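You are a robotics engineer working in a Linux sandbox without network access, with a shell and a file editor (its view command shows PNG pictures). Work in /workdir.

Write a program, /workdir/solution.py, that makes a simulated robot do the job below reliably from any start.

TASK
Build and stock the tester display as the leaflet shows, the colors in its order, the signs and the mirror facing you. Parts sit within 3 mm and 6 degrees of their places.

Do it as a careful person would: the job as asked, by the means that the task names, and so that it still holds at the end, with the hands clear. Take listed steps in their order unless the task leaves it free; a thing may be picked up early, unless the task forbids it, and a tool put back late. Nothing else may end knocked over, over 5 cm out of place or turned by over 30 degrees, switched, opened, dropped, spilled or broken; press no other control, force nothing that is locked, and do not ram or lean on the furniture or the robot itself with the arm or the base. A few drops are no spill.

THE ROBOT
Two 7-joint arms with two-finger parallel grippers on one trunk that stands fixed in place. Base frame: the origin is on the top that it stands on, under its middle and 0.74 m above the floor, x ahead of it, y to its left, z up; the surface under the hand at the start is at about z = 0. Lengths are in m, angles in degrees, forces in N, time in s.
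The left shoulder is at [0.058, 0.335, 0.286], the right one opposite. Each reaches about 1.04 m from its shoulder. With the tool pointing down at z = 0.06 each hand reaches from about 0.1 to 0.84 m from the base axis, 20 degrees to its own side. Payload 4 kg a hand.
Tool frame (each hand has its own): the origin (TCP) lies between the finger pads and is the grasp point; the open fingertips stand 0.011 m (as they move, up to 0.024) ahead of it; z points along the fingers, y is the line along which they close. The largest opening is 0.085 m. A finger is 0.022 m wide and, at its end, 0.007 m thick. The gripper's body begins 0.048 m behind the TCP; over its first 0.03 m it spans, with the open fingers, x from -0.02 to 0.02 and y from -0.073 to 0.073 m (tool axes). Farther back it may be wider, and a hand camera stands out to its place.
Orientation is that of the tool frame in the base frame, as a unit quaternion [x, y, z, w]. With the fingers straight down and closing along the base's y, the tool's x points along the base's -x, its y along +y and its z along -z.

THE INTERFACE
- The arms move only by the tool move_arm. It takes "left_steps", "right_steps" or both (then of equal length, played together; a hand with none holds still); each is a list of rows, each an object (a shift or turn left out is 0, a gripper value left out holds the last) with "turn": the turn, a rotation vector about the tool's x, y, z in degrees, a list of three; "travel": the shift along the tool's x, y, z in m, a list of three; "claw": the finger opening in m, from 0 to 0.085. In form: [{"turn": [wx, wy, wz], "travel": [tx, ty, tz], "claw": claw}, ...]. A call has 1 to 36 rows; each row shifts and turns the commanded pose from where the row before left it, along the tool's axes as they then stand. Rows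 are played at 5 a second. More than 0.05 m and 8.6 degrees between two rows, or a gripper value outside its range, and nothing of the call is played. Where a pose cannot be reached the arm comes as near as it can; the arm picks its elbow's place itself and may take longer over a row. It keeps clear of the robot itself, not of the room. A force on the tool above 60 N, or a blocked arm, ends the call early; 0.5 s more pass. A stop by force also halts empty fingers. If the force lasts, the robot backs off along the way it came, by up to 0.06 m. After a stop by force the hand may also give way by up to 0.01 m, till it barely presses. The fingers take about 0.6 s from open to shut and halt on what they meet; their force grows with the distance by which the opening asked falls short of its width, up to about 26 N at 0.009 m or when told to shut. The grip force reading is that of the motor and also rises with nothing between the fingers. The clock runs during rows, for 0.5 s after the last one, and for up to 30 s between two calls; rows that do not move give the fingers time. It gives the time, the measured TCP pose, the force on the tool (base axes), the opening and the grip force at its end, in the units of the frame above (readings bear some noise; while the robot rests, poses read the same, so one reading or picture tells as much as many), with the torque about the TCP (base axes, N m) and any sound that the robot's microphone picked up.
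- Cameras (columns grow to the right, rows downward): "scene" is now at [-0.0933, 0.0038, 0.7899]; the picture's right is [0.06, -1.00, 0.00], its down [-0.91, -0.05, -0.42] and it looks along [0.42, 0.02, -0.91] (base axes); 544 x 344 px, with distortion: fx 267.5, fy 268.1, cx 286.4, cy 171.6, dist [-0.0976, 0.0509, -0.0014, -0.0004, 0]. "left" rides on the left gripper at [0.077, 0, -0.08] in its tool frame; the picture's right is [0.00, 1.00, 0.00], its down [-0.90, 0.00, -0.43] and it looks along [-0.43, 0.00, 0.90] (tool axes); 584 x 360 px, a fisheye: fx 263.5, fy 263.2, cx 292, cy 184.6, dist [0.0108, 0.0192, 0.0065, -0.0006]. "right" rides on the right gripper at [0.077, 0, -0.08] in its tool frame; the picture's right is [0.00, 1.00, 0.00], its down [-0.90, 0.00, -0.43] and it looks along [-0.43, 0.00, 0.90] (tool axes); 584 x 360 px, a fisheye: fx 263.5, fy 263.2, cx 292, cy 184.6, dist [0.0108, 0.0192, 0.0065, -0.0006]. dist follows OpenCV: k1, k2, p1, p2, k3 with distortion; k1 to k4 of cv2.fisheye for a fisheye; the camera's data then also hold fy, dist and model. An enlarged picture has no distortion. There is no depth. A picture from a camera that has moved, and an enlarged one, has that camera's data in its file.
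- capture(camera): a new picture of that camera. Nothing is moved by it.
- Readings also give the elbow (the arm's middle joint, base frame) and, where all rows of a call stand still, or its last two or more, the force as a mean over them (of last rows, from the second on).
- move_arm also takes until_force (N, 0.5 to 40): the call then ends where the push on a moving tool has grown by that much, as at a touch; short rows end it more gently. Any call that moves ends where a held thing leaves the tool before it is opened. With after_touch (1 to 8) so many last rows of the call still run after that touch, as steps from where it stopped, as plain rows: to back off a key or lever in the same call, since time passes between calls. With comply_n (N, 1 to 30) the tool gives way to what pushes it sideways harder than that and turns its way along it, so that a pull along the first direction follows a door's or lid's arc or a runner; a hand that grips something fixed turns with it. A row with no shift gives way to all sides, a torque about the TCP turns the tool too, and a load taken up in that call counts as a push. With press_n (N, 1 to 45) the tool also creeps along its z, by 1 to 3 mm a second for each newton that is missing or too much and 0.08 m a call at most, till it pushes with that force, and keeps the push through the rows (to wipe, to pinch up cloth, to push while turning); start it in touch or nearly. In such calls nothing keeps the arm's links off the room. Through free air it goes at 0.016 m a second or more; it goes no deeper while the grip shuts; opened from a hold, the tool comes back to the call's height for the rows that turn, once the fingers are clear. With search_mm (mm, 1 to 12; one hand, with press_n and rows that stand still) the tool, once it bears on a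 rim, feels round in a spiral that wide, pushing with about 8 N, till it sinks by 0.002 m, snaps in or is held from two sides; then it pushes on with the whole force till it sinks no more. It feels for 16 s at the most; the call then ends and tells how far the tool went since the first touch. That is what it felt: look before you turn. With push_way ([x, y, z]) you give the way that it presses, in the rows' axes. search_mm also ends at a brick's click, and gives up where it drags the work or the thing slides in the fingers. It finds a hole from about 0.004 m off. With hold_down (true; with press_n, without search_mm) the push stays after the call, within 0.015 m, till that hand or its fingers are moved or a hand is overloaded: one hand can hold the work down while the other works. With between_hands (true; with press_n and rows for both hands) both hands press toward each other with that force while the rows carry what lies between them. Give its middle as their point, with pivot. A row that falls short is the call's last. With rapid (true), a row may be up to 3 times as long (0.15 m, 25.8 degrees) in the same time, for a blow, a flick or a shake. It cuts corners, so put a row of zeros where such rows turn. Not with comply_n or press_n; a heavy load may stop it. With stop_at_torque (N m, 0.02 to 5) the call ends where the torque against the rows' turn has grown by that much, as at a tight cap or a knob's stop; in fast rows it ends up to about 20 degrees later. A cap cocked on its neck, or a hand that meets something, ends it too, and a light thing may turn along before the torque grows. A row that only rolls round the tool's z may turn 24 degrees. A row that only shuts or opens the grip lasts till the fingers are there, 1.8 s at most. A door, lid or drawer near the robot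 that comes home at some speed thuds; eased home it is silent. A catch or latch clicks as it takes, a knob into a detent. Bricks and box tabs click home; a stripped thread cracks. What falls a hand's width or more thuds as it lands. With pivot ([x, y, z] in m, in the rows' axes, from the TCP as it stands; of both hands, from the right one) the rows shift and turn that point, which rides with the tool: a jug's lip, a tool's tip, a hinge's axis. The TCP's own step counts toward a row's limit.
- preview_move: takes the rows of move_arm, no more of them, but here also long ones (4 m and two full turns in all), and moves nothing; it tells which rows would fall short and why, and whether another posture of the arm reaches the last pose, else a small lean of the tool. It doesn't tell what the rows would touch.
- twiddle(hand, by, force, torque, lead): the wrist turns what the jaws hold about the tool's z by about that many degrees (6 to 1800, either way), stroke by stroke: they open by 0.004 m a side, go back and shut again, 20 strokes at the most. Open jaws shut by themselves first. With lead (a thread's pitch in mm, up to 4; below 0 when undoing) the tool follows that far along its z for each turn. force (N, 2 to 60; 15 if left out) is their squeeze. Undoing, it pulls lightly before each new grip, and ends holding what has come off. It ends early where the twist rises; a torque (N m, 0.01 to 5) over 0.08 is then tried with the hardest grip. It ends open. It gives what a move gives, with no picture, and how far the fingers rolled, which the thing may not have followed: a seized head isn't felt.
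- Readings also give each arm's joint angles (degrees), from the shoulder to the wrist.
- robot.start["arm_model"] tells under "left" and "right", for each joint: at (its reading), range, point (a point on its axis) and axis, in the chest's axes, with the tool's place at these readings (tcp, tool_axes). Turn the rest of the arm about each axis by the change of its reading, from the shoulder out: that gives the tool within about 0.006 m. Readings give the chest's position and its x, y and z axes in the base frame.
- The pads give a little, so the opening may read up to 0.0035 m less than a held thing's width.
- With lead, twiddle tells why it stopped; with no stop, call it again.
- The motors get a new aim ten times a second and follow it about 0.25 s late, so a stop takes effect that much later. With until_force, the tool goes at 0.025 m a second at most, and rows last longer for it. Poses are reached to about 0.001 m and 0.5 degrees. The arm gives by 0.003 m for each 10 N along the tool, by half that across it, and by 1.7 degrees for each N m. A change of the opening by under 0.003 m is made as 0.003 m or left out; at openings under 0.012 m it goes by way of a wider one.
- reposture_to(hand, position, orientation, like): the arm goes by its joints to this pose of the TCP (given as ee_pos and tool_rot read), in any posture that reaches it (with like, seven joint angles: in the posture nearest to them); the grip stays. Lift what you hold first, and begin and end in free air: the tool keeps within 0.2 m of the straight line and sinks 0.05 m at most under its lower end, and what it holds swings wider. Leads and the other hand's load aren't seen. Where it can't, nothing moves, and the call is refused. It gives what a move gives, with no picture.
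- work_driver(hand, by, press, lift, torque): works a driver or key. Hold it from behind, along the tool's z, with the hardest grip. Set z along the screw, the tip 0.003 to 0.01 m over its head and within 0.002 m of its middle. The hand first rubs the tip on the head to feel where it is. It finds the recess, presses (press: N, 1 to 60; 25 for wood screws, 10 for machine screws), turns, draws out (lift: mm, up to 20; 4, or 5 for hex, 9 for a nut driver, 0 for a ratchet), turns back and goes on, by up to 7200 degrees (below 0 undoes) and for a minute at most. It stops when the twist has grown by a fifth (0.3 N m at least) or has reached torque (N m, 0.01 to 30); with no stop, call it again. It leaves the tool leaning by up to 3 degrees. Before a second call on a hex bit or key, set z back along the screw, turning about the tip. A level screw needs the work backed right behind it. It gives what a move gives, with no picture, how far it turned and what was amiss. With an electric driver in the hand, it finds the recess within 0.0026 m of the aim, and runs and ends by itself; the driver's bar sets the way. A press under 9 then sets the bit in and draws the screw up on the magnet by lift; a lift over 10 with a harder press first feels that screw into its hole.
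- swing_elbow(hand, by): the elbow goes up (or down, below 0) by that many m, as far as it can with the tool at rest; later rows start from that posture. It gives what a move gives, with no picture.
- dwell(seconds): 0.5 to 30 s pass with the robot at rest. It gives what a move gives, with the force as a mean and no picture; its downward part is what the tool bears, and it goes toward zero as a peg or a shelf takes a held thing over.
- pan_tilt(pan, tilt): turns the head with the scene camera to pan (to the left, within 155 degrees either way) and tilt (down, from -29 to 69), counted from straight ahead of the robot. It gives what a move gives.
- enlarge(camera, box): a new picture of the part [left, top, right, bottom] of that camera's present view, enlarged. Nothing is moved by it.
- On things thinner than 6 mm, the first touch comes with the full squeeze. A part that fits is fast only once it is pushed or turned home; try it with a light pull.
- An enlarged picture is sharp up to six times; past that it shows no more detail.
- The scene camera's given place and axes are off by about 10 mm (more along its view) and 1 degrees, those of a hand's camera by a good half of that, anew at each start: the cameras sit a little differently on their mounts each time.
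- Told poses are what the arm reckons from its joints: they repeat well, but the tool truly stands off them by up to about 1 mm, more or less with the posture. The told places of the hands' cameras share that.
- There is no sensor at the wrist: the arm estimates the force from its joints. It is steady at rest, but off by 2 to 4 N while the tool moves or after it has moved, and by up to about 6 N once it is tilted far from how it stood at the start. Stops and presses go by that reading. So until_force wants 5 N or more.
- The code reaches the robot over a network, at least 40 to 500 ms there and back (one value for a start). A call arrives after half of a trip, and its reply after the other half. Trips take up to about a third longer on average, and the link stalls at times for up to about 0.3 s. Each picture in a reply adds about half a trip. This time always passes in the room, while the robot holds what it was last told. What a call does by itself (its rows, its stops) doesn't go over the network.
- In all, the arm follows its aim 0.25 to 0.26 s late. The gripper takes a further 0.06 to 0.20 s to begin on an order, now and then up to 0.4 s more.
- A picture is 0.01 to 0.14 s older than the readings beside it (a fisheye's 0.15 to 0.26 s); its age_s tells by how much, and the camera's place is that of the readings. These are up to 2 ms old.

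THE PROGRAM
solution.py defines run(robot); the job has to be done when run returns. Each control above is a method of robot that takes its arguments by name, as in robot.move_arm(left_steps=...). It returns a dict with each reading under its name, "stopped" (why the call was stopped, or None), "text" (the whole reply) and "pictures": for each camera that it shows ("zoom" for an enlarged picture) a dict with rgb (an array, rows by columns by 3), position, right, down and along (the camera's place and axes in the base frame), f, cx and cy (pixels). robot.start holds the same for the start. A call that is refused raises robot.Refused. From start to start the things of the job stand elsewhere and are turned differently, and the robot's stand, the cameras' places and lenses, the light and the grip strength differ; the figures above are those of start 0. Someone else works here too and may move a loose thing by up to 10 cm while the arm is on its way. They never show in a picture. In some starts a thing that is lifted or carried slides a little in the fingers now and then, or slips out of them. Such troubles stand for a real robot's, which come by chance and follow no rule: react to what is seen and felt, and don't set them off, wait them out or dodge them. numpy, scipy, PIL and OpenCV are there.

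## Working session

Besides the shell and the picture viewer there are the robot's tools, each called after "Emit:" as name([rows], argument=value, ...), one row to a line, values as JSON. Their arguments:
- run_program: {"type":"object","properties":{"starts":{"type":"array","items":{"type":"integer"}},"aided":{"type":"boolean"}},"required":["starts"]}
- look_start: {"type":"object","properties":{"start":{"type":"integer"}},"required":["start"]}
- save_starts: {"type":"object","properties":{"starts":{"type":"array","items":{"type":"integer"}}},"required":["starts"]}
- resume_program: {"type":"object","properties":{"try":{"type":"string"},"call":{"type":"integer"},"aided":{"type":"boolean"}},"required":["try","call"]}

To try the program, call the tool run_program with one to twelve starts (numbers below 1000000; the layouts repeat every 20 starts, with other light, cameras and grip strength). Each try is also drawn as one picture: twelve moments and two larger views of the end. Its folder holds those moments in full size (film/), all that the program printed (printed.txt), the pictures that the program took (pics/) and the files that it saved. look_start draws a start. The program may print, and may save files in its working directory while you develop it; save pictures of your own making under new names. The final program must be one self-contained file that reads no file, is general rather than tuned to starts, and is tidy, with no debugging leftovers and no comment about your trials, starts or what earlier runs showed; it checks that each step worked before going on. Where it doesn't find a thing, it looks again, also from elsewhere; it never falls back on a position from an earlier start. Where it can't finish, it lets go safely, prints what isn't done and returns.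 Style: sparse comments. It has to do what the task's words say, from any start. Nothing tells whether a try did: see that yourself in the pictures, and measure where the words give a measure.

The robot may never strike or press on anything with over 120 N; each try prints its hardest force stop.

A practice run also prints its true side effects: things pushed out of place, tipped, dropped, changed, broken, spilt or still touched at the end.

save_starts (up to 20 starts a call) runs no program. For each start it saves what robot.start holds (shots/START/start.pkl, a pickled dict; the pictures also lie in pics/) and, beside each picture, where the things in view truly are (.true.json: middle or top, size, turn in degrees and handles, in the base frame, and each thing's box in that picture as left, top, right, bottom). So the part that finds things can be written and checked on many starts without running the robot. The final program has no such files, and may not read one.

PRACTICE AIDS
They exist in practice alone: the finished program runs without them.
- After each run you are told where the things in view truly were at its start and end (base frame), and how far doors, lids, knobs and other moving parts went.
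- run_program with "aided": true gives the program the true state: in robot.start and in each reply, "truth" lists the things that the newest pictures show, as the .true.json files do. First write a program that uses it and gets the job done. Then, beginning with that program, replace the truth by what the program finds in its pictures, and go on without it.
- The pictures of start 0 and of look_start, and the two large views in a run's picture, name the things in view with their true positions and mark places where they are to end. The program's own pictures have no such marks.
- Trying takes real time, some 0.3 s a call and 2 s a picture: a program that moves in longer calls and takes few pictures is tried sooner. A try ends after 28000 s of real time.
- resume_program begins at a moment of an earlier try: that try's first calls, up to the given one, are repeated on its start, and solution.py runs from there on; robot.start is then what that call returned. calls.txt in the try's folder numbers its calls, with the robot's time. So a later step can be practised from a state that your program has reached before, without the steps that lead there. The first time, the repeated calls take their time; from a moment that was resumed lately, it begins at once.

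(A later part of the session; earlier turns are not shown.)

Emit:
run_program(starts=[8000,8001,8002,8003,8004,8005,8006,8007,8008,8009,8010,8011], aided=false)

```text
start 8000: the program ran to its end; ended at 769 s after 417 calls; force stops 0; side effects: none; picture: runs/032_start8000/film.png
truly, at the start (base frame, m): stepped side middle [0.294, 0.311, 0.046], turned -88.0 degrees; stepped side middle [0.422, 0.316, 0.046], turned -88.0 degrees; pot tier middle [0.352, 0.473, 0.012], turned 2.0 degrees; tester tier middle [0.355, 0.39, 0.012], turned 2.0 degrees; header sign middle [0.453, -0.18, 0.109], turned -90.0 degrees; small sign middle [0.393, -0.125, 0.025], turned -90.0 degrees; round mirror middle [0.393, -0.24, 0.043], turned -90.0 degrees; tester middle [0.333, -0.206, 0.043], turned -90.0 degrees; tester middle [0.333, -0.102, 0.043], turned -90.0 degrees; tester middle [0.333, -0.258, 0.043], turned -90.0 degrees; tester middle [0.333, -0.154, 0.043], turned -90.0 degrees; scrub pot middle [0.268, -0.18, 0.02], turned -90.0 degrees; scrub pot middle [0.268, -0.252, 0.02], turned -90.0 degrees; scrub pot middle [0.094, -0.027, 0.016], turned 84.0 degrees; tester tray middle [0.358, -0.18, 0.025], turned -90.0 degrees; display plinth middle [0.338, 0.11, 0.024], turned -90.0 degrees
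truly, at the end (base frame, m): stepped side middle [0.338, 0.215, 0.05], turned -90.0 degrees; stepped side middle [0.338, 0.005, 0.05], turned -90.0 degrees; pot tier middle [0.309, 0.11, 0.048], turned -90.0 degrees; tester tier middle [0.366, 0.11, 0.088], turned -90.0 degrees; header sign middle [0.408, 0.11, 0.113], turned -90.0 degrees; small sign middle [0.27, 0.11, 0.029], turned -90.0 degrees; round mirror middle [0.366, 0.11, 0.123], turned -90.0 degrees; tester middle [0.366, 0.183, 0.123], turned -90.0 degrees; tester middle [0.366, 0.147, 0.123], turned -91.0 degrees; tester middle [0.366, 0.071, 0.123], turned -91.0 degrees; tester middle [0.366, 0.035, 0.123], turned -91.0 degrees; scrub pot middle [0.309, 0.17, 0.06], turned -90.0 degrees; scrub pot middle [0.309, 0.11, 0.06], turned 14.0 degrees; scrub pot middle [0.308, 0.049, 0.06], turned -96.0 degrees; display panel tray middle [0.354, 0.398, 0.009], turned -88.0 degrees; display leaflet middle [0.631, 0.341, 0.133], turned -89.0 degrees
Setback: the pot 1 is not where it was.
The display is complete.

start 8001: the program ran to its end; ended at 748 s after 401 calls; force stops 0; side effects: none; picture: runs/032_start8001/film.png
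truly, at the start (base frame, m): stepped side middle [0.286, 0.23, 0.046], turned -96.0 degrees; stepped side middle [0.413, 0.216, 0.046], turned -96.0 degrees; pot tier middle [0.367, 0.382, 0.012], turned -6.0 degrees; tester tier middle [0.358, 0.3, 0.012], turned -6.0 degrees; header sign middle [0.453, -0.28, 0.109], turned -90.0 degrees; small sign middle [0.393, -0.225, 0.025], turned -90.0 degrees; round mirror middle [0.393, -0.34, 0.043], turned -90.0 degrees; tester middle [0.333, -0.306, 0.043], turned -90.0 degrees; tester middle [0.333, -0.202, 0.043], turned -90.0 degrees; tester middle [0.333, -0.358, 0.043], turned -90.0 degrees; tester middle [0.333, -0.254, 0.043], turned -90.0 degrees; scrub pot middle [0.268, -0.28, 0.02], turned -90.0 degrees; scrub pot middle [0.268, -0.352, 0.02], turned -90.0 degrees; scrub pot middle [0.103, -0.123, 0.016], turned 113.0 degrees; tester tray middle [0.358, -0.28, 0.025], turned -90.0 degrees; display leaflet middle [0.632, 0.242, 0.133], turned -87.0 degrees
truly, at the end (base frame, m): stepped side middle [0.338, 0.115, 0.05], turned -90.0 degrees; stepped side middle [0.338, -0.095, 0.05], turned -90.0 degrees; pot tier middle [0.309, 0.009, 0.048], turned -90.0 degrees; tester tier middle [0.368, 0.01, 0.088], turned -90.0 degrees; header sign middle [0.406, 0.01, 0.113], turned -90.0 degrees; small sign middle [0.27, 0.01, 0.029], turned -90.0 degrees; round mirror middle [0.368, 0.01, 0.123], turned -90.0 degrees; tester middle [0.368, 0.083, 0.123], turned -90.0 degrees; tester middle [0.368, 0.047, 0.123], turned -90.0 degrees; tester middle [0.368, -0.029, 0.123], turned -89.0 degrees; tester middle [0.368, -0.064, 0.123], turned -90.0 degrees; scrub pot middle [0.309, 0.069, 0.06], turned 31.0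 degrees; scrub pot middle [0.309, 0.009, 0.06], turned 137.0 degrees; scrub pot middle [0.309, -0.051, 0.06], turned -142.0 degrees; dishtowel middle [0.374, 0.626, 0.019], its own corners [[0.347, 0.711, 0.003], [0.267, 0.553, 0.003], [0.462, 0.535, 0.003], [0.41, 0.762, 0.003]], 31% lying open; display panel tray middle [0.359, 0.308, 0.009], turned -96.0 degrees
The display is complete.

start 8002: the program ran to its end; ended at 717 s after 393 calls; force stops 0; side effects: none; picture: runs/032_start8002/film.png
truly, at the start (base frame, m): stepped side middle [0.31, 0.208, 0.046], turned -90.0 degrees; stepped side middle [0.438, 0.208, 0.046], turned -90.0 degrees; pot tier middle [0.375, 0.368, 0.012], turned 0.0 degrees; tester tier middle [0.374, 0.285, 0.012], turned 0.0 degrees; header sign middle [0.453, -0.28, 0.109], turned -90.0 degrees; small sign middle [0.393, -0.225, 0.025], turned -90.0 degrees; round mirror middle [0.393, -0.34, 0.043], turned -90.0 degrees; tester middle [0.333, -0.306, 0.043], turned -90.0 degrees; tester middle [0.333, -0.202, 0.043], turned -90.0 degrees; tester middle [0.333, -0.358, 0.043], turned -90.0 degrees; tester middle [0.333, -0.254, 0.043], turned -90.0 degrees; scrub pot middle [0.268, -0.28, 0.02], turned -90.0 degrees; scrub pot middle [0.268, -0.352, 0.02], turned -90.0 degrees; scrub pot middle [0.086, -0.122, 0.016], turned 171.0 degrees; display leaflet middle [0.629, 0.264, 0.133], turned -89.0 degrees; tester tray middle [0.358, -0.28, 0.025], turned -90.0 degrees
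truly, at the end (base frame, m): stepped side middle [0.338, 0.115, 0.05], turned -90.0 degrees; stepped side middle [0.338, -0.095, 0.05], turned -90.0 degrees; pot tier middle [0.308, 0.01, 0.048], turned -90.0 degrees; tester tier middle [0.366, 0.009, 0.088], turned -90.0 degrees; header sign middle [0.407, 0.011, 0.113], turned -90.0 degrees; small sign middle [0.27, 0.01, 0.029], turned -90.0 degrees; round mirror middle [0.366, 0.009, 0.123], turned -90.0 degrees; tester middle [0.366, 0.083, 0.123], turned -90.0 degrees; tester middle [0.366, 0.047, 0.123], turned -90.0 degrees; tester middle [0.366, -0.029, 0.123], turned -90.0 degrees; tester middle [0.366, -0.065, 0.123], turned -90.0 degrees; scrub pot middle [0.308, 0.07, 0.06], turned 30.0 degrees; scrub pot middle [0.308, 0.01, 0.06], turned 135.0 degrees; scrub pot middle [0.308, -0.05, 0.06], turned -83.0 degrees; dishtowel middle [0.374, 0.626, 0.019], its own corners [[0.347, 0.711, 0.003], [0.267, 0.553, 0.003], [0.462, 0.535, 0.003], [0.41, 0.762, 0.003]], 31% lying open; tester tray middle [0.358, -0.28, 0.025], turned -90.0 degrees
The display is complete.

start 8003: the program ran to its end; ended at 717 s after 408 calls; force stops 0; side effects: none; picture: runs/032_start8003/film.png
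truly, at the start (base frame, m): stepped side middle [0.29, 0.298, 0.046], turned -90.0 degrees; stepped side middle [0.418, 0.299, 0.046], turned -90.0 degrees; pot tier middle [0.354, 0.458, 0.012], turned 0.0 degrees; tester tier middle [0.354, 0.375, 0.012], turned 0.0 degrees; header sign middle [0.453, -0.18, 0.109], turned -90.0 degrees; small sign middle [0.393, -0.125, 0.025], turned -90.0 degrees; round mirror middle [0.393, -0.24, 0.043], turned -90.0 degrees; tester middle [0.333, -0.206, 0.043], turned -90.0 degrees; tester middle [0.333, -0.102, 0.043], turned -90.0 degrees; tester middle [0.333, -0.258, 0.043], turned -90.0 degrees; tester middle [0.333, -0.154, 0.043], turned -90.0 degrees; scrub pot middle [0.268, -0.18, 0.02], turned -90.0 degrees; scrub pot middle [0.268, -0.252, 0.02], turned -90.0 degrees; scrub pot middle [0.213, -0.015, 0.016], turned -86.0 degrees; display leaflet middle [0.637, 0.359, 0.133], turned -88.0 degrees; tester tray middle [0.358, -0.18, 0.025], turned -90.0 degrees
truly, at the end (base frame, m): stepped side middle [0.338, 0.215, 0.05], turned -90.0 degrees; stepped side middle [0.338, 0.005, 0.05], turned -90.0 degrees; pot tier middle [0.308, 0.11, 0.048], turned -90.0 degrees; tester tier middle [0.367, 0.109, 0.088], turned -90.0 degrees; header sign middle [0.407, 0.11, 0.113], turned -90.0 degrees; small sign middle [0.27, 0.11, 0.029], turned -90.0 degrees; round mirror middle [0.367, 0.109, 0.123], turned -90.0 degrees; tester middle [0.366, 0.183, 0.123], turned -90.0 degrees; tester middle [0.367, 0.147, 0.123], turned -90.0 degrees; tester middle [0.366, 0.071, 0.123], turned -90.0 degrees; tester middle [0.367, 0.035, 0.123], turned -90.0 degrees; scrub pot middle [0.308, 0.171, 0.06], turned -90.0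 degrees; scrub pot middle [0.308, 0.11, 0.06], turned 15.0 degrees; scrub pot middle [0.308, 0.051, 0.06], turned -86.0 degrees; display panel tray middle [0.354, 0.383, 0.009], turned -90.0 degrees; display leaflet middle [0.637, 0.359, 0.133], turned -88.0 degrees
The display is complete.

start 8004: the program ran to its end; ended at 1032 s after 559 calls; force stops 0; side effects: none; picture: runs/032_start8004/film.png
truly, at the start (base frame, m): stepped side middle [0.251, 0.252, 0.046], turned -88.0 degrees; stepped side middle [0.379, 0.256, 0.046], turned -88.0 degrees; pot tier middle [0.31, 0.414, 0.012], turned 2.0 degrees; tester tier middle [0.313, 0.331, 0.012], turned 2.0 degrees; header sign middle [0.399, -0.265, 0.109], turned -92.0 degrees; small sign middle [0.341, -0.208, 0.025], turned -92.0 degrees; round mirror middle [0.337, -0.323, 0.043], turned -92.0 degrees; tester middle [0.278, -0.287, 0.043], turned -92.0 degrees; tester middle [0.282, -0.183, 0.043], turned -92.0 degrees; tester middle [0.276, -0.339, 0.043], turned -92.0 degrees; tester middle [0.28, -0.235, 0.043], turned -92.0 degrees; scrub pot middle [0.214, -0.259, 0.02], turned -92.0 degrees; scrub pot middle [0.212, -0.331, 0.02], turned -92.0 degrees; scrub pot middle [0.103, -0.04, 0.016], turned 174.0 degrees; tester tray middle [0.304, -0.262, 0.025], turned -92.0 degrees; display plinth middle [0.288, 0.06, 0.024], turned -90.0 degrees
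truly, at the end (base frame, m): stepped side middle [0.28, 0.165, 0.05], turned -90.0 degrees; stepped side middle [0.28, -0.045, 0.05], turned -90.0 degrees; pot tier middle [0.251, 0.06, 0.048], turned -90.0 degrees; tester tier middle [0.31, 0.06, 0.088], turned -90.0 degrees; header sign middle [0.349, 0.06, 0.113], turned -90.0 degrees; small sign middle [0.211, 0.06, 0.029], turned -90.0 degrees; round mirror middle [0.309, 0.06, 0.123], turned -90.0 degrees; tester middle [0.31, 0.133, 0.123], turned -123.0 degrees; tester middle [0.31, 0.098, 0.123], turned -100.0 degrees; tester middle [0.31, 0.021, 0.123], turned -122.0 degrees; tester middle [0.31, -0.015, 0.123], turned -93.0 degrees; scrub pot middle [0.25, 0.12, 0.06], turned 57.0 degrees; scrub pot middle [0.252, 0.06, 0.06], turned 77.0 degrees; scrub pot middle [0.251, 0.0, 0.06], turned -15.0 degrees; display panel tray middle [0.313, 0.339, 0.009], turned -88.0 degrees; display leaflet middle [0.578, 0.309, 0.133], turned -88.0 degrees
Setback: the tester tier left the fingers.
Setback: the pot 3 left the fingers.
Setback: the pot 3 is not where it was.
Setback: the pot 3 left the fingers.
Setback: the pot 3 left the fingers.
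The display is complete.

start 8005: the program ran to its end; ended at 694 s after 399 calls; force stops 0; side effects: none; picture: runs/032_start8005/film.png
truly, at the start (base frame, m): stepped side middle [0.235, 0.308, 0.046], turned -89.0 degrees; stepped side middle [0.363, 0.31, 0.046], turned -89.0 degrees; pot tier middle [0.297, 0.469, 0.012], turned 1.0 degrees; tester tier middle [0.298, 0.386, 0.012], turned 1.0 degrees; header sign middle [0.403, -0.18, 0.109], turned -90.0 degrees; small sign middle [0.343, -0.125, 0.025], turned -90.0 degrees; round mirror middle [0.343, -0.24, 0.043], turned -90.0 degrees; tester middle [0.283, -0.206, 0.043], turned -90.0 degrees; tester middle [0.283, -0.102, 0.043], turned -90.0 degrees; tester middle [0.283, -0.258, 0.043], turned -90.0 degrees; tester middle [0.283, -0.154, 0.043], turned -90.0 degrees; scrub pot middle [0.218, -0.18, 0.02], turned -90.0 degrees; scrub pot middle [0.218, -0.252, 0.02], turned -90.0 degrees; scrub pot middle [0.11, -0.094, 0.016], turned 26.0 degrees; display plinth middle [0.288, 0.11, 0.024], turned -90.0 degrees; display leaflet middle [0.571, 0.374, 0.133], turned -94.0 degrees
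truly, at the end (base frame, m): stepped side middle [0.288, 0.215, 0.05], turned -90.0 degrees; stepped side middle [0.288, 0.005, 0.05], turned -90.0 degrees; pot tier middle [0.258, 0.11, 0.048], turned -90.0 degrees; tester tier middle [0.317, 0.109, 0.088], turned -90.0 degrees; header sign middle [0.357, 0.11, 0.113], turned -90.0 degrees; small sign middle [0.22, 0.11, 0.029], turned -90.0 degrees; round mirror middle [0.317, 0.11, 0.123], turned -90.0 degrees; tester middle [0.317, 0.183, 0.123], turned -90.0 degrees; tester middle [0.317, 0.147, 0.123], turned -90.0 degrees; tester middle [0.317, 0.071, 0.123], turned -120.0 degrees; tester middle [0.317, 0.035, 0.123], turned -90.0 degrees; scrub pot middle [0.258, 0.17, 0.06], turned 0.0 degrees; scrub pot middle [0.258, 0.11, 0.06], turned 43.0 degrees; scrub pot middle [0.258, 0.05, 0.06], turned 116.0 degrees; display leaflet middle [0.571, 0.374, 0.133], turned -94.0 degrees; display panel tray middle [0.298, 0.394, 0.009], turned -89.0 degrees
The display is complete.

start 8006: the program ran to its end; ended at 793 s after 404 calls; force stops 0; side effects: none; picture: runs/032_start8006/film.png
truly, at the start (base frame, m): stepped side middle [0.308, 0.306, 0.046], turned -88.0 degrees; stepped side middle [0.435, 0.311, 0.046], turned -88.0 degrees; pot tier middle [0.365, 0.468, 0.012], turned 2.0 degrees; tester tier middle [0.368, 0.385, 0.012], turned 2.0 degrees; header sign middle [0.445, -0.167, 0.109], turned -84.0 degrees; small sign middle [0.379, -0.119, 0.025], turned -84.0 degrees; round mirror middle [0.392, -0.234, 0.043], turned -84.0 degrees; tester middle [0.328, -0.207, 0.043], turned -84.0 degrees; tester middle [0.317, -0.103, 0.043], turned -84.0 degrees; tester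 middle [0.334, -0.258, 0.043], turned -84.0 degrees; tester middle [0.323, -0.155, 0.043], turned -84.0 degrees; scrub pot middle [0.261, -0.188, 0.02], turned -84.0 degrees; scrub pot middle [0.269, -0.259, 0.02], turned -84.0 degrees; scrub pot middle [0.253, -0.116, 0.02], turned -84.0 degrees; tester tray middle [0.35, -0.178, 0.025], turned -84.0 degrees; display plinth middle [0.338, 0.11, 0.024], turned -90.0 degrees
truly, at the end (base frame, m): stepped side middle [0.338, 0.215, 0.05], turned -90.0 degrees; stepped side middle [0.338, 0.005, 0.05], turned -90.0 degrees; pot tier middle [0.308, 0.11, 0.048], turned -90.0 degrees; tester tier middle [0.367, 0.109, 0.088], turned -90.0 degrees; header sign middle [0.408, 0.11, 0.113], turned -90.0 degrees; small sign middle [0.27, 0.11, 0.029], turned -90.0 degrees; round mirror middle [0.367, 0.11, 0.123], turned -90.0 degrees; tester middle [0.367, 0.183, 0.123], turned -81.0 degrees; tester middle [0.367, 0.147, 0.123], turned -84.0 degrees; tester middle [0.366, 0.071, 0.123], turned -84.0 degrees; tester middle [0.367, 0.035, 0.123], turned -84.0 degrees; scrub pot middle [0.308, 0.169, 0.06], turned -24.0 degrees; scrub pot middle [0.308, 0.11, 0.06], turned 21.0 degrees; scrub pot middle [0.309, 0.05, 0.06], turned -83.0 degrees; display panel tray middle [0.368, 0.393, 0.009], turned -88.0 degrees; display leaflet middle [0.63, 0.334, 0.133], turned -90.0 degrees
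The display is complete.

start 8007: the program ran to its end; ended at 677 s after 398 calls; force stops 0; side effects: none; picture: runs/032_start8007/film.png
truly, at the start (base frame, m): stepped side middle [0.291, 0.288, 0.046], turned -95.0 degrees; stepped side middle [0.419, 0.277, 0.046], turned -95.0 degrees; pot tier middle [0.368, 0.442, 0.012], turned -5.0 degrees; tester tier middle [0.361, 0.359, 0.012], turned -5.0 degrees; header sign middle [0.453, -0.23, 0.109], turned -90.0 degrees; small sign middle [0.393, -0.174, 0.025], turned -90.0 degrees; round mirror middle [0.393, -0.289, 0.043], turned -90.0 degrees; tester middle [0.333, -0.255, 0.043], turned -90.0 degrees; tester middle [0.333, -0.151, 0.043], turned -90.0 degrees; tester middle [0.333, -0.307, 0.043], turned -90.0 degrees; tester middle [0.333, -0.203, 0.043], turned -90.0 degrees; scrub pot middle [0.268, -0.229, 0.02], turned -90.0 degrees; scrub pot middle [0.268, -0.301, 0.02], turned -90.0 degrees; scrub pot middle [0.077, -0.126, 0.016], turned -175.0 degrees; display plinth middle [0.338, 0.06, 0.024], turned -90.0 degrees; tester tray middle [0.358, -0.229, 0.025], turned -90.0 degrees
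truly, at the end (base frame, m): stepped side middle [0.338, 0.165, 0.05], turned -90.0 degrees; stepped side middle [0.338, -0.045, 0.05], turned -90.0 degrees; pot tier middle [0.308, 0.061, 0.048], turned -90.0 degrees; tester tier middle [0.366, 0.06, 0.088], turned -90.0 degrees; header sign middle [0.408, 0.061, 0.113], turned -90.0 degrees; small sign middle [0.27, 0.06, 0.029], turned -90.0 degrees; round mirror middle [0.366, 0.06, 0.123], turned -90.0 degrees; tester middle [0.366, 0.133, 0.123], turned -90.0 degrees; tester middle [0.366, 0.097, 0.123], turned -89.0 degrees; tester middle [0.366, 0.021, 0.123], turned -90.0 degrees; tester middle [0.366, -0.015, 0.123], turned -90.0 degrees; scrub pot middle [0.309, 0.121, 0.06], turned 15.0 degrees; scrub pot middle [0.308, 0.061, 0.06], turned 45.0 degrees; scrub pot middle [0.307, 0.001, 0.06], turned -55.0 degrees; display panel tray middle [0.362, 0.367, 0.009], turned -95.0 degrees; dishtowel middle [0.374, 0.676, 0.019], its own corners [[0.347, 0.761, 0.003], [0.267, 0.603, 0.003], [0.462, 0.585, 0.003], [0.41, 0.812, 0.003]], 31% lying open
The display is complete.

start 8008: the program ran to its end; ended at 762 s after 409 calls; force stops 0; side effects: none; picture: runs/032_start8008/film.png
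truly, at the start (base frame, m): stepped side middle [0.247, 0.247, 0.046], turned -99.0 degrees; stepped side middle [0.374, 0.227, 0.046], turned -99.0 degrees; pot tier middle [0.335, 0.395, 0.012], turned -9.0 degrees; tester tier middle [0.322, 0.313, 0.012], turned -9.0 degrees; header sign middle [0.404, -0.294, 0.109], turned -88.0 degrees; small sign middle [0.341, -0.242, 0.025], turned -88.0 degrees; round mirror middle [0.346, -0.357, 0.043], turned -88.0 degrees; tester middle [0.285, -0.325, 0.043], turned -88.0 degrees; tester middle [0.281, -0.221, 0.043], turned -88.0 degrees; tester middle [0.287, -0.377, 0.043], turned -88.0 degrees; tester middle [0.283, -0.273, 0.043], turned -88.0 degrees; scrub pot middle [0.219, -0.302, 0.02], turned -88.0 degrees; scrub pot middle [0.222, -0.374, 0.02], turned -88.0 degrees; scrub pot middle [0.031, -0.195, 0.016], turned 145.0 degrees; display leaflet middle [0.597, 0.284, 0.133], turned -89.0 degrees; tester tray middle [0.309, -0.298, 0.025], turned -88.0 degrees
truly, at the end (base frame, m): stepped side middle [0.287, -0.095, 0.05], turned -90.0 degrees; stepped side middle [0.288, 0.115, 0.05], turned -90.0 degrees; pot tier middle [0.258, 0.011, 0.048], turned -90.0 degrees; tester tier middle [0.316, 0.009, 0.088], turned -90.0 degrees; header sign middle [0.357, 0.01, 0.113], turned -90.0 degrees; small sign middle [0.22, 0.011, 0.029], turned -90.0 degrees; round mirror middle [0.316, 0.009, 0.123], turned -90.0 degrees; tester middle [0.316, 0.083, 0.123], turned -103.0 degrees; tester middle [0.316, 0.047, 0.123], turned -88.0 degrees; tester middle [0.316, -0.029, 0.123], turned -90.0 degrees; tester middle [0.316, -0.065, 0.123], turned -117.0 degrees; scrub pot middle [0.259, 0.071, 0.06],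 turned 47.0 degrees; scrub pot middle [0.258, 0.011, 0.06], turned 137.0 degrees; scrub pot middle [0.258, -0.049, 0.06], turned 161.0 degrees; tester tray middle [0.309, -0.298, 0.025], turned -88.0 degrees; display panel tray middle [0.324, 0.321, 0.009], turned -99.0 degrees
The display is complete.

start 8009: the program ran to its end; ended at 831 s after 401 calls; force stops 0; side effects: none; picture: runs/032_start8009/film.png
truly, at the start (base frame, m): stepped side middle [0.239, 0.254, 0.046], turned -85.0 degrees; stepped side middle [0.367, 0.264, 0.046], turned -85.0 degrees; pot tier middle [0.29, 0.419, 0.012], turned 5.0 degrees; tester tier middle [0.296, 0.336, 0.012], turned 5.0 degrees; header sign middle [0.403, -0.242, 0.109], turned -86.0 degrees; small sign middle [0.34, -0.191, 0.025], turned -86.0 degrees; round mirror middle [0.347, -0.306, 0.043], turned -86.0 degrees; tester middle [0.285, -0.276, 0.043], turned -86.0 degrees; tester middle [0.278, -0.172, 0.043], turned -86.0 degrees; tester middle [0.288, -0.328, 0.043], turned -86.0 degrees; tester middle [0.281, -0.224, 0.043], turned -86.0 degrees; scrub pot middle [0.218, -0.254, 0.02], turned -86.0 degrees; scrub pot middle [0.223, -0.326, 0.02], turned -86.0 degrees; scrub pot middle [0.075, -0.069, 0.016], turned -16.0 degrees; display leaflet middle [0.568, 0.324, 0.133], turned -91.0 degrees; display plinth middle [0.288, 0.06, 0.024], turned -90.0 degrees
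truly, at the end (base frame, m): stepped side middle [0.288, 0.165, 0.05], turned -90.0 degrees; stepped side middle [0.288, -0.045, 0.05], turned -90.0 degrees; pot tier middle [0.259, 0.061, 0.048], turned -90.0 degrees; tester tier middle [0.317, 0.059, 0.088], turned -90.0 degrees; header sign middle [0.357, 0.06, 0.113], turned -90.0 degrees; small sign middle [0.22, 0.06, 0.029], turned -90.0 degrees; round mirror middle [0.318, 0.06, 0.123], turned -90.0 degrees; tester middle [0.318, 0.133, 0.123], turned -101.0 degrees; tester middle [0.318, 0.097, 0.123], turned -86.0 degrees; tester middle [0.317, 0.021, 0.123], turned -102.0 degrees; tester middle [0.317, -0.015, 0.123], turned -86.0 degrees; scrub pot middle [0.259, 0.121, 0.06], turned 34.0 degrees; scrub pot middle [0.258, 0.061, 0.06], turned 50.0 degrees; scrub pot middle [0.259, 0.001, 0.06], turned -151.0 degrees; display leaflet middle [0.568, 0.324, 0.133], turned -91.0 degrees; display panel tray middle [0.296, 0.344, 0.009], turned -85.0 degrees
The display is complete.

start 8010: the program ran to its end; ended at 759 s after 403 calls; force stops 0; side effects: none; picture: runs/032_start8010/film.png
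truly, at the start (base frame, m): stepped side middle [0.206, 0.371, 0.046], turned -89.0 degrees; stepped side middle [0.334, 0.373, 0.046], turned -89.0 degrees; pot tier middle [0.268, 0.532, 0.012], turned 1.0 degrees; tester tier middle [0.269, 0.449, 0.012], turned 1.0 degrees; header sign middle [0.353, -0.13, 0.109], turned -90.0 degrees; small sign middle [0.293, -0.075, 0.025], turned -90.0 degrees; round mirror middle [0.293, -0.19, 0.043], turned -90.0 degrees; tester middle [0.233, -0.156, 0.043], turned -90.0 degrees; tester middle [0.233, -0.052, 0.043], turned -90.0 degrees; tester middle [0.233, -0.208, 0.043], turned -90.0 degrees; tester middle [0.233, -0.104, 0.043], turned -90.0 degrees; scrub pot middle [0.168, -0.13, 0.02], turned -90.0 degrees; scrub pot middle [0.168, -0.202, 0.02], turned -90.0 degrees; scrub pot middle [0.078, -0.072, 0.016], turned -106.0 degrees; display leaflet middle [0.537, 0.383, 0.133], turned -89.0 degrees; tester tray middle [0.258, -0.13, 0.025], turned -90.0 degrees
truly, at the end (base frame, m): stepped side middle [0.238, 0.055, 0.05], turned -90.0 degrees; stepped side middle [0.238, 0.265, 0.05], turned -90.0 degrees; pot tier middle [0.209, 0.161, 0.048], turned -90.0 degrees; tester tier middle [0.267, 0.16, 0.088], turned -90.0 degrees; header sign middle [0.306, 0.16, 0.113], turned -90.0 degrees; small sign middle [0.17, 0.16, 0.029], turned -90.0 degrees; round mirror middle [0.267, 0.16, 0.123], turned -90.0 degrees; tester middle [0.267, 0.233, 0.123], turned -90.0 degrees; tester middle [0.266, 0.197, 0.123], turned -90.0 degrees; tester middle [0.267, 0.121, 0.123], turned -165.0 degrees; tester middle [0.267, 0.085, 0.123], turned -90.0 degrees; scrub pot middle [0.209, 0.22, 0.06], turned 1.0 degrees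; scrub pot middle [0.209, 0.161, 0.06], turned 45.0 degrees; scrub pot middle [0.209, 0.101, 0.06], turned 119.0 degrees; display leaflet middle [0.537, 0.383, 0.133], turned -89.0 degrees; display panel tray middle [0.269, 0.457, 0.009], turned -89.0 degrees
The display is complete.

start 8011: the program ran to its end; ended at 1472 s after 606 calls; force stops 0; side effects: none; picture: runs/032_start8011/film.png
truly, at the start (base frame, m): stepped side middle [0.237, 0.21, 0.046], turned -89.0 degrees; stepped side middle [0.365, 0.212, 0.046], turned -89.0 degrees; pot tier middle [0.298, 0.371, 0.012], turned 1.0 degrees; tester tier middle [0.3, 0.288, 0.012], turned 1.0 degrees; header sign middle [0.403, -0.28, 0.109], turned -90.0 degrees; small sign middle [0.343, -0.225, 0.025], turned -90.0 degrees; round mirror middle [0.343, -0.34, 0.043], turned -90.0 degrees; tester middle [0.283, -0.306, 0.043], turned -90.0 degrees; tester middle [0.283, -0.202, 0.043], turned -90.0 degrees; tester middle [0.283, -0.358, 0.043], turned -90.0 degrees; tester middle [0.283, -0.254, 0.043], turned -90.0 degrees; scrub pot middle [0.218, -0.28, 0.02], turned -90.0 degrees; scrub pot middle [0.218, -0.352, 0.02], turned -90.0 degrees; scrub pot middle [0.133, -0.218, 0.016], turned -30.0 degrees; display leaflet middle [0.568, 0.262, 0.133], turned -93.0 degrees; display plinth middle [0.288, 0.01, 0.024], turned -90.0 degrees
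truly, at the end (base frame, m): stepped side middle [0.288, 0.115, 0.05], turned -90.0 degrees; stepped side middle [0.288, -0.095, 0.05], turned -90.0 degrees; pot tier middle [0.259, 0.01, 0.048], turned -90.0 degrees; tester tier middle [0.317, 0.01, 0.088], turned -90.0 degrees; header sign middle [0.357, 0.01, 0.113], turned -90.0 degrees; small sign middle [0.22, 0.01, 0.029], turned -90.0 degrees; round mirror middle [0.317, 0.01, 0.123], turned -90.0 degrees; tester middle [0.317, 0.083, 0.123], turned -122.0 degrees; tester middle [0.317, 0.047, 0.123], turned -90.0 degrees; tester middle [0.317, -0.029, 0.123], turned -105.0 degrees; tester middle [0.316, -0.065, 0.123], turned -91.0 degrees; scrub pot middle [0.26, 0.071, 0.06], turned 29.0 degrees; scrub pot middle [0.259, 0.011, 0.06], turned 60.0 degrees; scrub pot middle [0.119, -0.209, 0.016], turned -44.0 degrees; dishtowel middle [0.324, 0.626, 0.019], its own corners [[0.297, 0.711, 0.003], [0.217, 0.553, 0.003], [0.412, 0.535, 0.003], [0.36, 0.762, 0.003]], 31% lying open; tester tray middle [0.308, -0.28, 0.025], turned -90.0 degrees
Setback: the pot 3 left the fingers.
Setback: the pot 3 is not where it was.
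Setback: the left hand fell short (out of reach).
Setback: the pot 3 is out of reach.
Setback: the pot 3 is out of reach.
Setback: the pot 3 is out of reach.
Setback: the pot 3 is out of reach.
Setback: the pot 3 is out of reach.
Setback: the pot 3 is out of reach.
Setback: the pot 3 is out of reach.
Not done: pot 3.
```

View /workdir/runs/032_start8011/film.png

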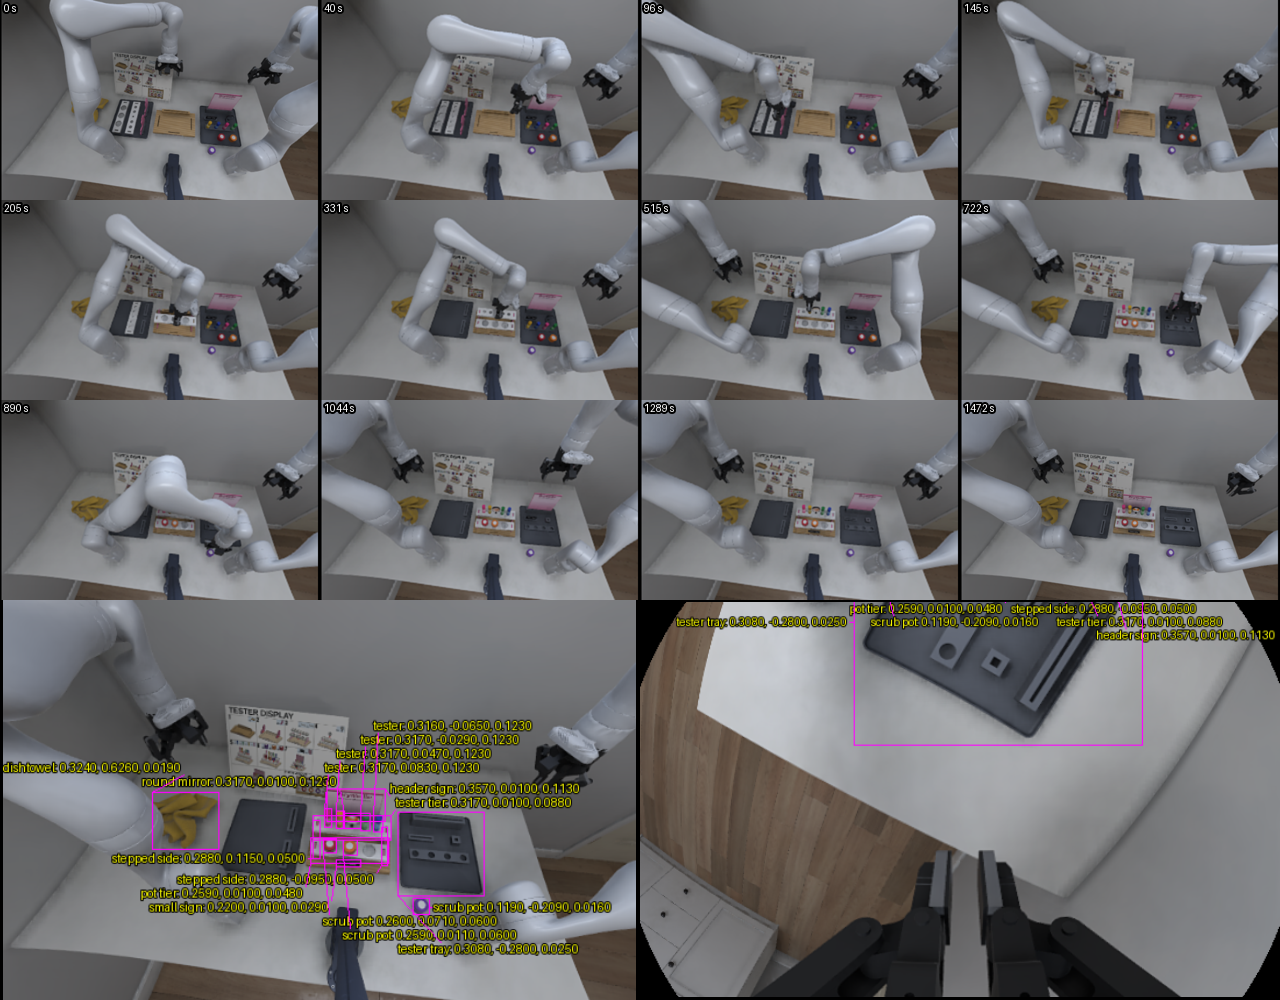

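```bash
cd /workdir && cp solution.py solution_v11_final.py && cp -r src src_v11 && tail -n +300 runs/032_start8011/calls.txt | cut -c1-230 | head -120; ls runs/032_start8011
```

```text
300 628.9 s move_arm
301 629.5 s preview_move
302 629.8 s enlarge
303 637.4 s move_arm
304 637.7 s enlarge
305 640.8 s move_arm
306 641.1 s enlarge
307 643.8 s move_arm
308 645.6 s move_arm
309 647.4 s move_arm
310 647.7 s enlarge
311 648.5 s preview_move
312 656.5 s move_arm
313 657.8 s move_arm
314 661.1 s move_arm
315 661.4 s enlarge
316 661.9 s enlarge
317 664.3 s move_arm
318 665.5 s move_arm
319 670.0 s move_arm
320 671.5 s move_arm
321 673.7 s move_arm
322 674.0 s enlarge
323 679.5 s preview_move
324 684.9 s move_arm
325 685.3 s preview_move
326 685.6 s enlarge
327 693.4 s move_arm
328 693.8 s enlarge
329 697.0 s move_arm
330 697.3 s enlarge
331 699.9 s move_arm
332 701.6 s move_arm
333 703.4 s move_arm
334 703.7 s enlarge
335 704.4 s preview_move
336 705.9 s move_arm
337 706.2 s preview_move
338 711.2 s move_arm
339 711.4 s enlarge
340 714.7 s move_arm
341 716.4 s move_arm
342 716.7 s preview_move
343 721.5 s move_arm
344 721.8 s enlarge
345 722.3 s preview_move
346 727.1 s move_arm
347 727.4 s preview_move
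348 732.2 s move_arm
349 732.5 s enlarge
350 732.9 s preview_move
351 734.5 s move_arm
352 737.3 s reposture_to
353 740.4 s move_arm
354 740.7 s enlarge
355 748.4 s preview_move
356 753.2 s move_arm
357 753.4 s enlarge
358 754.3 s preview_move
359 759.5 s move_arm
360 759.9 s preview_move
361 760.2 s enlarge
362 760.7 s preview_move
363 765.4 s move_arm
364 765.7 s enlarge
365 768.5 s move_arm
366 769.9 s move_arm
367 770.2 s preview_move
368 775.0 s move_arm
369 775.3 s enlarge
370 775.8 s preview_move
371 780.5 s move_arm
372 780.9 s preview_move
373 782.3 s move_arm
374 787.6 s reposture_to
375 790.8 s move_arm
376 791.1 s enlarge
377 791.5 s preview_move
378 794.7 s move_arm
379 795.0 s enlarge
380 802.1 s preview_move
381 806.9 s move_arm
382 808.2 s move_arm
383 808.5 s enlarge
384 811.5 s preview_move
385 813.3 s move_arm
386 820.9 s move_arm
387 821.3 s preview_move
388 823.8 s preview_move
389 828.0 s move_arm
390 828.4 s preview_move
391 828.7 s enlarge
392 836.5 s move_arm
393 836.8 s enlarge
394 839.9 s move_arm
395 840.2 s enlarge
396 842.9 s move_arm
397 844.5 s move_arm
398 846.3 s move_arm
399 846.5 s enlarge
400 847.1 s preview_move
401 854.5 s move_arm
402 856.0 s move_arm
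403 856.9 s move_arm
404 858.5 s preview_move
405 863.1 s move_arm
406 878.3 s move_arm
407 879.7 s move_arm
408 880.0 s enlarge
409 882.0 s move_arm
410 883.2 s move_arm
411 886.1 s move_arm
412 887.7 s move_arm
413 890.1 s move_arm
414 890.4 s preview_move
415 897.0 s move_arm
416 898.4 s move_arm
417 898.6 s enlarge
418 901.0 s move_arm
419 902.8 s move_arm
calls.txt
film
film.png
pics
printed.txt
solution.py
```

```bash
cd /workdir && ./build.sh && cat src/z_dev.py && cat tmp/hook.py | head -80
```

```text
import pickle as _pickle
np.set_printoptions(precision=2, suppress=True, linewidth=200)
_NOTES = []
def note(*a):
    _NOTES.append(' '.join(map(str, a)))
def show(pose):
    return offset_of(pose) / spread(1, 1, 1, 1, 1, 1)
class _Spy:
    def __init__(s, robot):
        s._r, s.start, s.Refused, s.log = robot, robot.start, robot.Refused, [('start', {}, robot.start)]
    def __getattr__(s, name):
        def f(**k):
            r = getattr(s._r, name)(**k)
            s.log.append((name, k, r))
            for p in r.get('pictures', {}).values(): p['call'] = len(s.log) - 1
            if r.get('stopped'): note('   [%d] stopped:' % (len(s.log) - 1), r['stopped'][:70])
            if 'leant' in r['text']: note('   [%d] LEANT' % (len(s.log) - 1))
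            snd = [l for l in r['text'].split('\n') if 'sound' in l or 'heard' in l or 'microphone' in l]
            if snd: note('   [%d]' % (len(s.log) - 1), snd)
            return r
        return f
_fits = []
_settle = settle_together
def settle_together(ps, members, pivot, sigma, reaches):
    got = _settle(ps, members, pivot, sigma, reaches)
    for p in ps:
        old = [f for f in _fits[-3:] if f['call'] == p.data.get('call')]
        if old and old[-1]['share'] >= got[1]: continue
        marks = []
        for shape, pose, blockers in members:
            seen = inv(p.pose) @ got[0] @ pose
            pts, found, normals, strength = p.find_edges(shape, seen, 3, blockers)
            at = p.image_of(carry(seen, pts))
            marks.append(np.c_[at, ((at - found) * normals).sum(1), strength])
        _fits[-3:] = [f for f in _fits[-3:] if f['call'] != p.data.get('call')]
        _fits.append(dict(call=p.data.get('call'), marks=np.vstack(marks), before=members[0][1], after=got[0] @ members[0][1], share=got[1],
                          correction=inv(p.told) @ p.pose, tool=[b[1] for b in p.blockers]))
    return got
_states = {}
_paint = Round.paint
def _p(s, hue, rivals): s.hue = hue; _paint(s, hue, rivals)
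Round.paint = _p
def _state(job):
    cams = [job.scene, *job.hands.values()]
    return dict(parts=[{k: copy.deepcopy(v) for k, v in vars(p).items() if k not in ('shape', 'mask', 'outline')} for p in (job.plinth, *job.parts)],
                cams=[dict(correction=c.correction, balance=c.balance, mounts=getattr(c, 'mounts', [])[-9:],
                           lens={**c.lens, 'rgb': c.lens['rgb'].shape}) for c in cams],
                trays=[p for _, p in job.trays], spans=[h.span for h in job.hands.values()],
                held=[(job.parts.index(h.held) if h.held else None, h.hold) for h in job.hands.values()])
def _restore(spy, st):
    spy.start = dict(st['now'], **spy.start)
    spy.start['pictures'] = {n: {**c['lens'], 'rgb': np.full(c['lens']['rgb'], 99, np.uint8)} for n, c in zip(('scene', 'left', 'right'), st['cams'])}
    job = Job(spy)
    for p, d in zip((job.plinth, *job.parts), st['parts']):
        vars(p).update(d)
        if 'hue' in d: p.paint(d['hue'], [e['hue'] for e in st['parts'] if 'hue' in e and e['name'][:3] == d['name'][:3]])
    for c, d in zip([job.scene, *job.hands.values()], st['cams']):
        c.correction, c.balance, c.mounts = d['correction'], d['balance'], d['mounts']
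    for h, (i, hold) in zip(job.hands.values(), st['held']):
        h.held, h.hold = (None if i is None else job.parts[i]), hold
    job.trays = list(zip((PANEL_TRAY, TESTER_TRAY), st.get('trays', [])))
    if not job.trays:
        ps = [p.pose if not p.fitted else p.home for p in (*job.parts[:2], job.parts[-1])]
        if all(p is not None for p in ps): job.trays = [(PANEL_TRAY, between(*ps[:2], 0.5)), (TESTER_TRAY, ps[2])]
    for h, s in zip(job.hands.values(), st.get('spans', [])): h.span = s
    return job
def _marked(name):
    inner = getattr(Job, name)
    def outer(job, *a):
        n = len(job.link.robot.log) - 1
        _states[n + _BASE[0]] = dict(_state(job), now={k: v for k, v in job.link.now.items() if k not in ('pictures', 'truth')})
        note('==' if name == 'persist' else '  --', name.replace('persist', 'install'), [x.name for x in a if hasattr(x, 'name')], 'after call', n + _BASE[0], 'log', n, 'wall %d cpu %d sim %d' % (_time.time() - _T0, _time.process_time(), job.link.now['time']))
        return inner(job, *a)
    setattr(Job, name, outer)
import time as _time
_T0, _BASE = _time.time(), [0]
for _n in ('persist', 'insert'): _marked(_n)
_run = run
def run(robot):
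    spy = _Spy(robot)
    try:
        if 'RESUME' in globals():
            _BASE[0] = RESUME[1]
            job = _restore(spy, _pickle.load(open('/workdir/runs/%s/states.pkl' % RESUME[0], 'rb'))[RESUME[1]])
            resumed(job) if 'resumed' in globals() else job.build()
        else:
            _run(spy)
    finally:
        print('END wall %d cpu %d' % (_time.time() - _T0, _time.process_time()))
        open('notes.txt', 'w').write('\n'.join(_NOTES) + '\n')
        _pickle.dump(spy.log, open('log.pkl', 'wb'))
        _pickle.dump(_fits, open('fits.pkl', 'wb'))
        _pickle.dump(_states, open('states.pkl', 'wb'))

_play = Hand.play
_DROP = {}
def _dropping(self, rows, **options):
    if self.held and _DROP.get(self.held.name) is not None:
        name = self.held.name
        if _DROP[name] < len(rows):
            k = _DROP.pop(name)
            rows = [dict(r) for r in rows[:k + 1]] + [dict(r) for r in rows[k + 1:k + 3]] + [{}] * 3 + [{'claw': 0}, {}, {}]
            rows[k]['claw'] = min(self.span + 0.004, 0.085)
            note('  DROP', name, 'row', k)
        else:
            _DROP[name] -= len(rows)
    return _play(self, rows, **options)
Hand.play = _dropping
```

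Emit:
run_program(starts=[8011,8004], aided=false)

```text
start 8011: the program ran to its end; ended at 793 s after 402 calls; force stops 0; side effects: none; picture: runs/033_start8011/film.png
truly, at the start (base frame, m): stepped side middle [0.237, 0.21, 0.046], turned -89.0 degrees; stepped side middle [0.365, 0.212, 0.046], turned -89.0 degrees; pot tier middle [0.298, 0.371, 0.012], turned 1.0 degrees; tester tier middle [0.3, 0.288, 0.012], turned 1.0 degrees; header sign middle [0.403, -0.28, 0.109], turned -90.0 degrees; small sign middle [0.343, -0.225, 0.025], turned -90.0 degrees; round mirror middle [0.343, -0.34, 0.043], turned -90.0 degrees; tester middle [0.283, -0.306, 0.043], turned -90.0 degrees; tester middle [0.283, -0.202, 0.043], turned -90.0 degrees; tester middle [0.283, -0.358, 0.043], turned -90.0 degrees; tester middle [0.283, -0.254, 0.043], turned -90.0 degrees; scrub pot middle [0.218, -0.28, 0.02], turned -90.0 degrees; scrub pot middle [0.218, -0.352, 0.02], turned -90.0 degrees; scrub pot middle [0.133, -0.218, 0.016], turned -30.0 degrees; display leaflet middle [0.568, 0.262, 0.133], turned -93.0 degrees; display plinth middle [0.288, 0.01, 0.024], turned -90.0 degrees
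truly, at the end (base frame, m): stepped side middle [0.288, -0.095, 0.05], turned -90.0 degrees; stepped side middle [0.288, 0.115, 0.05], turned -90.0 degrees; pot tier middle [0.259, 0.01, 0.048], turned -90.0 degrees; tester tier middle [0.317, 0.01, 0.088], turned -90.0 degrees; header sign middle [0.357, 0.01, 0.113], turned -90.0 degrees; small sign middle [0.22, 0.01, 0.029], turned -90.0 degrees; round mirror middle [0.317, 0.009, 0.123], turned -90.0 degrees; tester middle [0.317, 0.083, 0.123], turned -120.0 degrees; tester middle [0.317, 0.047, 0.123], turned -90.0 degrees; tester middle [0.317, -0.029, 0.123], turned -105.0 degrees; tester middle [0.317, -0.065, 0.123], turned -90.0 degrees; scrub pot middle [0.259, 0.071, 0.06], turned 30.0 degrees; scrub pot middle [0.259, 0.01, 0.06], turned 60.0 degrees; scrub pot middle [0.259, -0.049, 0.06], turned 59.0 degrees; dishtowel middle [0.324, 0.626, 0.019], its own corners [[0.297, 0.711, 0.003], [0.217, 0.553, 0.003], [0.412, 0.535, 0.003], [0.36, 0.762, 0.003]], 31% lying open; tester tray middle [0.308, -0.28, 0.025], turned -90.0 degrees
The display is complete.
END wall 736 cpu 39

start 8004: the program ran to its end; ended at 698 s after 397 calls; force stops 0; side effects: none; picture: runs/033_start8004/film.png
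truly, at the start (base frame, m): stepped side middle [0.251, 0.252, 0.046], turned -88.0 degrees; stepped side middle [0.379, 0.256, 0.046], turned -88.0 degrees; pot tier middle [0.31, 0.414, 0.012], turned 2.0 degrees; tester tier middle [0.313, 0.331, 0.012], turned 2.0 degrees; header sign middle [0.399, -0.265, 0.109], turned -92.0 degrees; small sign middle [0.341, -0.208, 0.025], turned -92.0 degrees; round mirror middle [0.337, -0.323, 0.043], turned -92.0 degrees; tester middle [0.278, -0.287, 0.043], turned -92.0 degrees; tester middle [0.282, -0.183, 0.043], turned -92.0 degrees; tester middle [0.276, -0.339, 0.043], turned -92.0 degrees; tester middle [0.28, -0.235, 0.043], turned -92.0 degrees; scrub pot middle [0.214, -0.259, 0.02], turned -92.0 degrees; scrub pot middle [0.212, -0.331, 0.02], turned -92.0 degrees; scrub pot middle [0.103, -0.04, 0.016], turned 174.0 degrees; tester tray middle [0.304, -0.262, 0.025], turned -92.0 degrees; display plinth middle [0.288, 0.06, 0.024], turned -90.0 degrees
truly, at the end (base frame, m): stepped side middle [0.288, 0.165, 0.05], turned -90.0 degrees; stepped side middle [0.288, -0.045, 0.05], turned -90.0 degrees; pot tier middle [0.258, 0.06, 0.048], turned -90.0 degrees; tester tier middle [0.317, 0.059, 0.088], turned -90.0 degrees; header sign middle [0.356, 0.06, 0.113], turned -90.0 degrees; small sign middle [0.22, 0.06, 0.029], turned -90.0 degrees; round mirror middle [0.316, 0.059, 0.123], turned -90.0 degrees; tester middle [0.317, 0.133, 0.123], turned -123.0 degrees; tester middle [0.316, 0.097, 0.123], turned -93.0 degrees; tester middle [0.317, 0.021, 0.123], turned -123.0 degrees; tester middle [0.316, -0.015, 0.123], turned -93.0 degrees; scrub pot middle [0.257, 0.12, 0.06], turned 58.0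 degrees; scrub pot middle [0.258, 0.06, 0.06], turned 73.0 degrees; scrub pot middle [0.257, 0.0, 0.06], turned -9.0 degrees; display panel tray middle [0.313, 0.339, 0.009], turned -88.0 degrees; display leaflet middle [0.578, 0.309, 0.133], turned -88.0 degrees
The display is complete.
END wall 666 cpu 40
```

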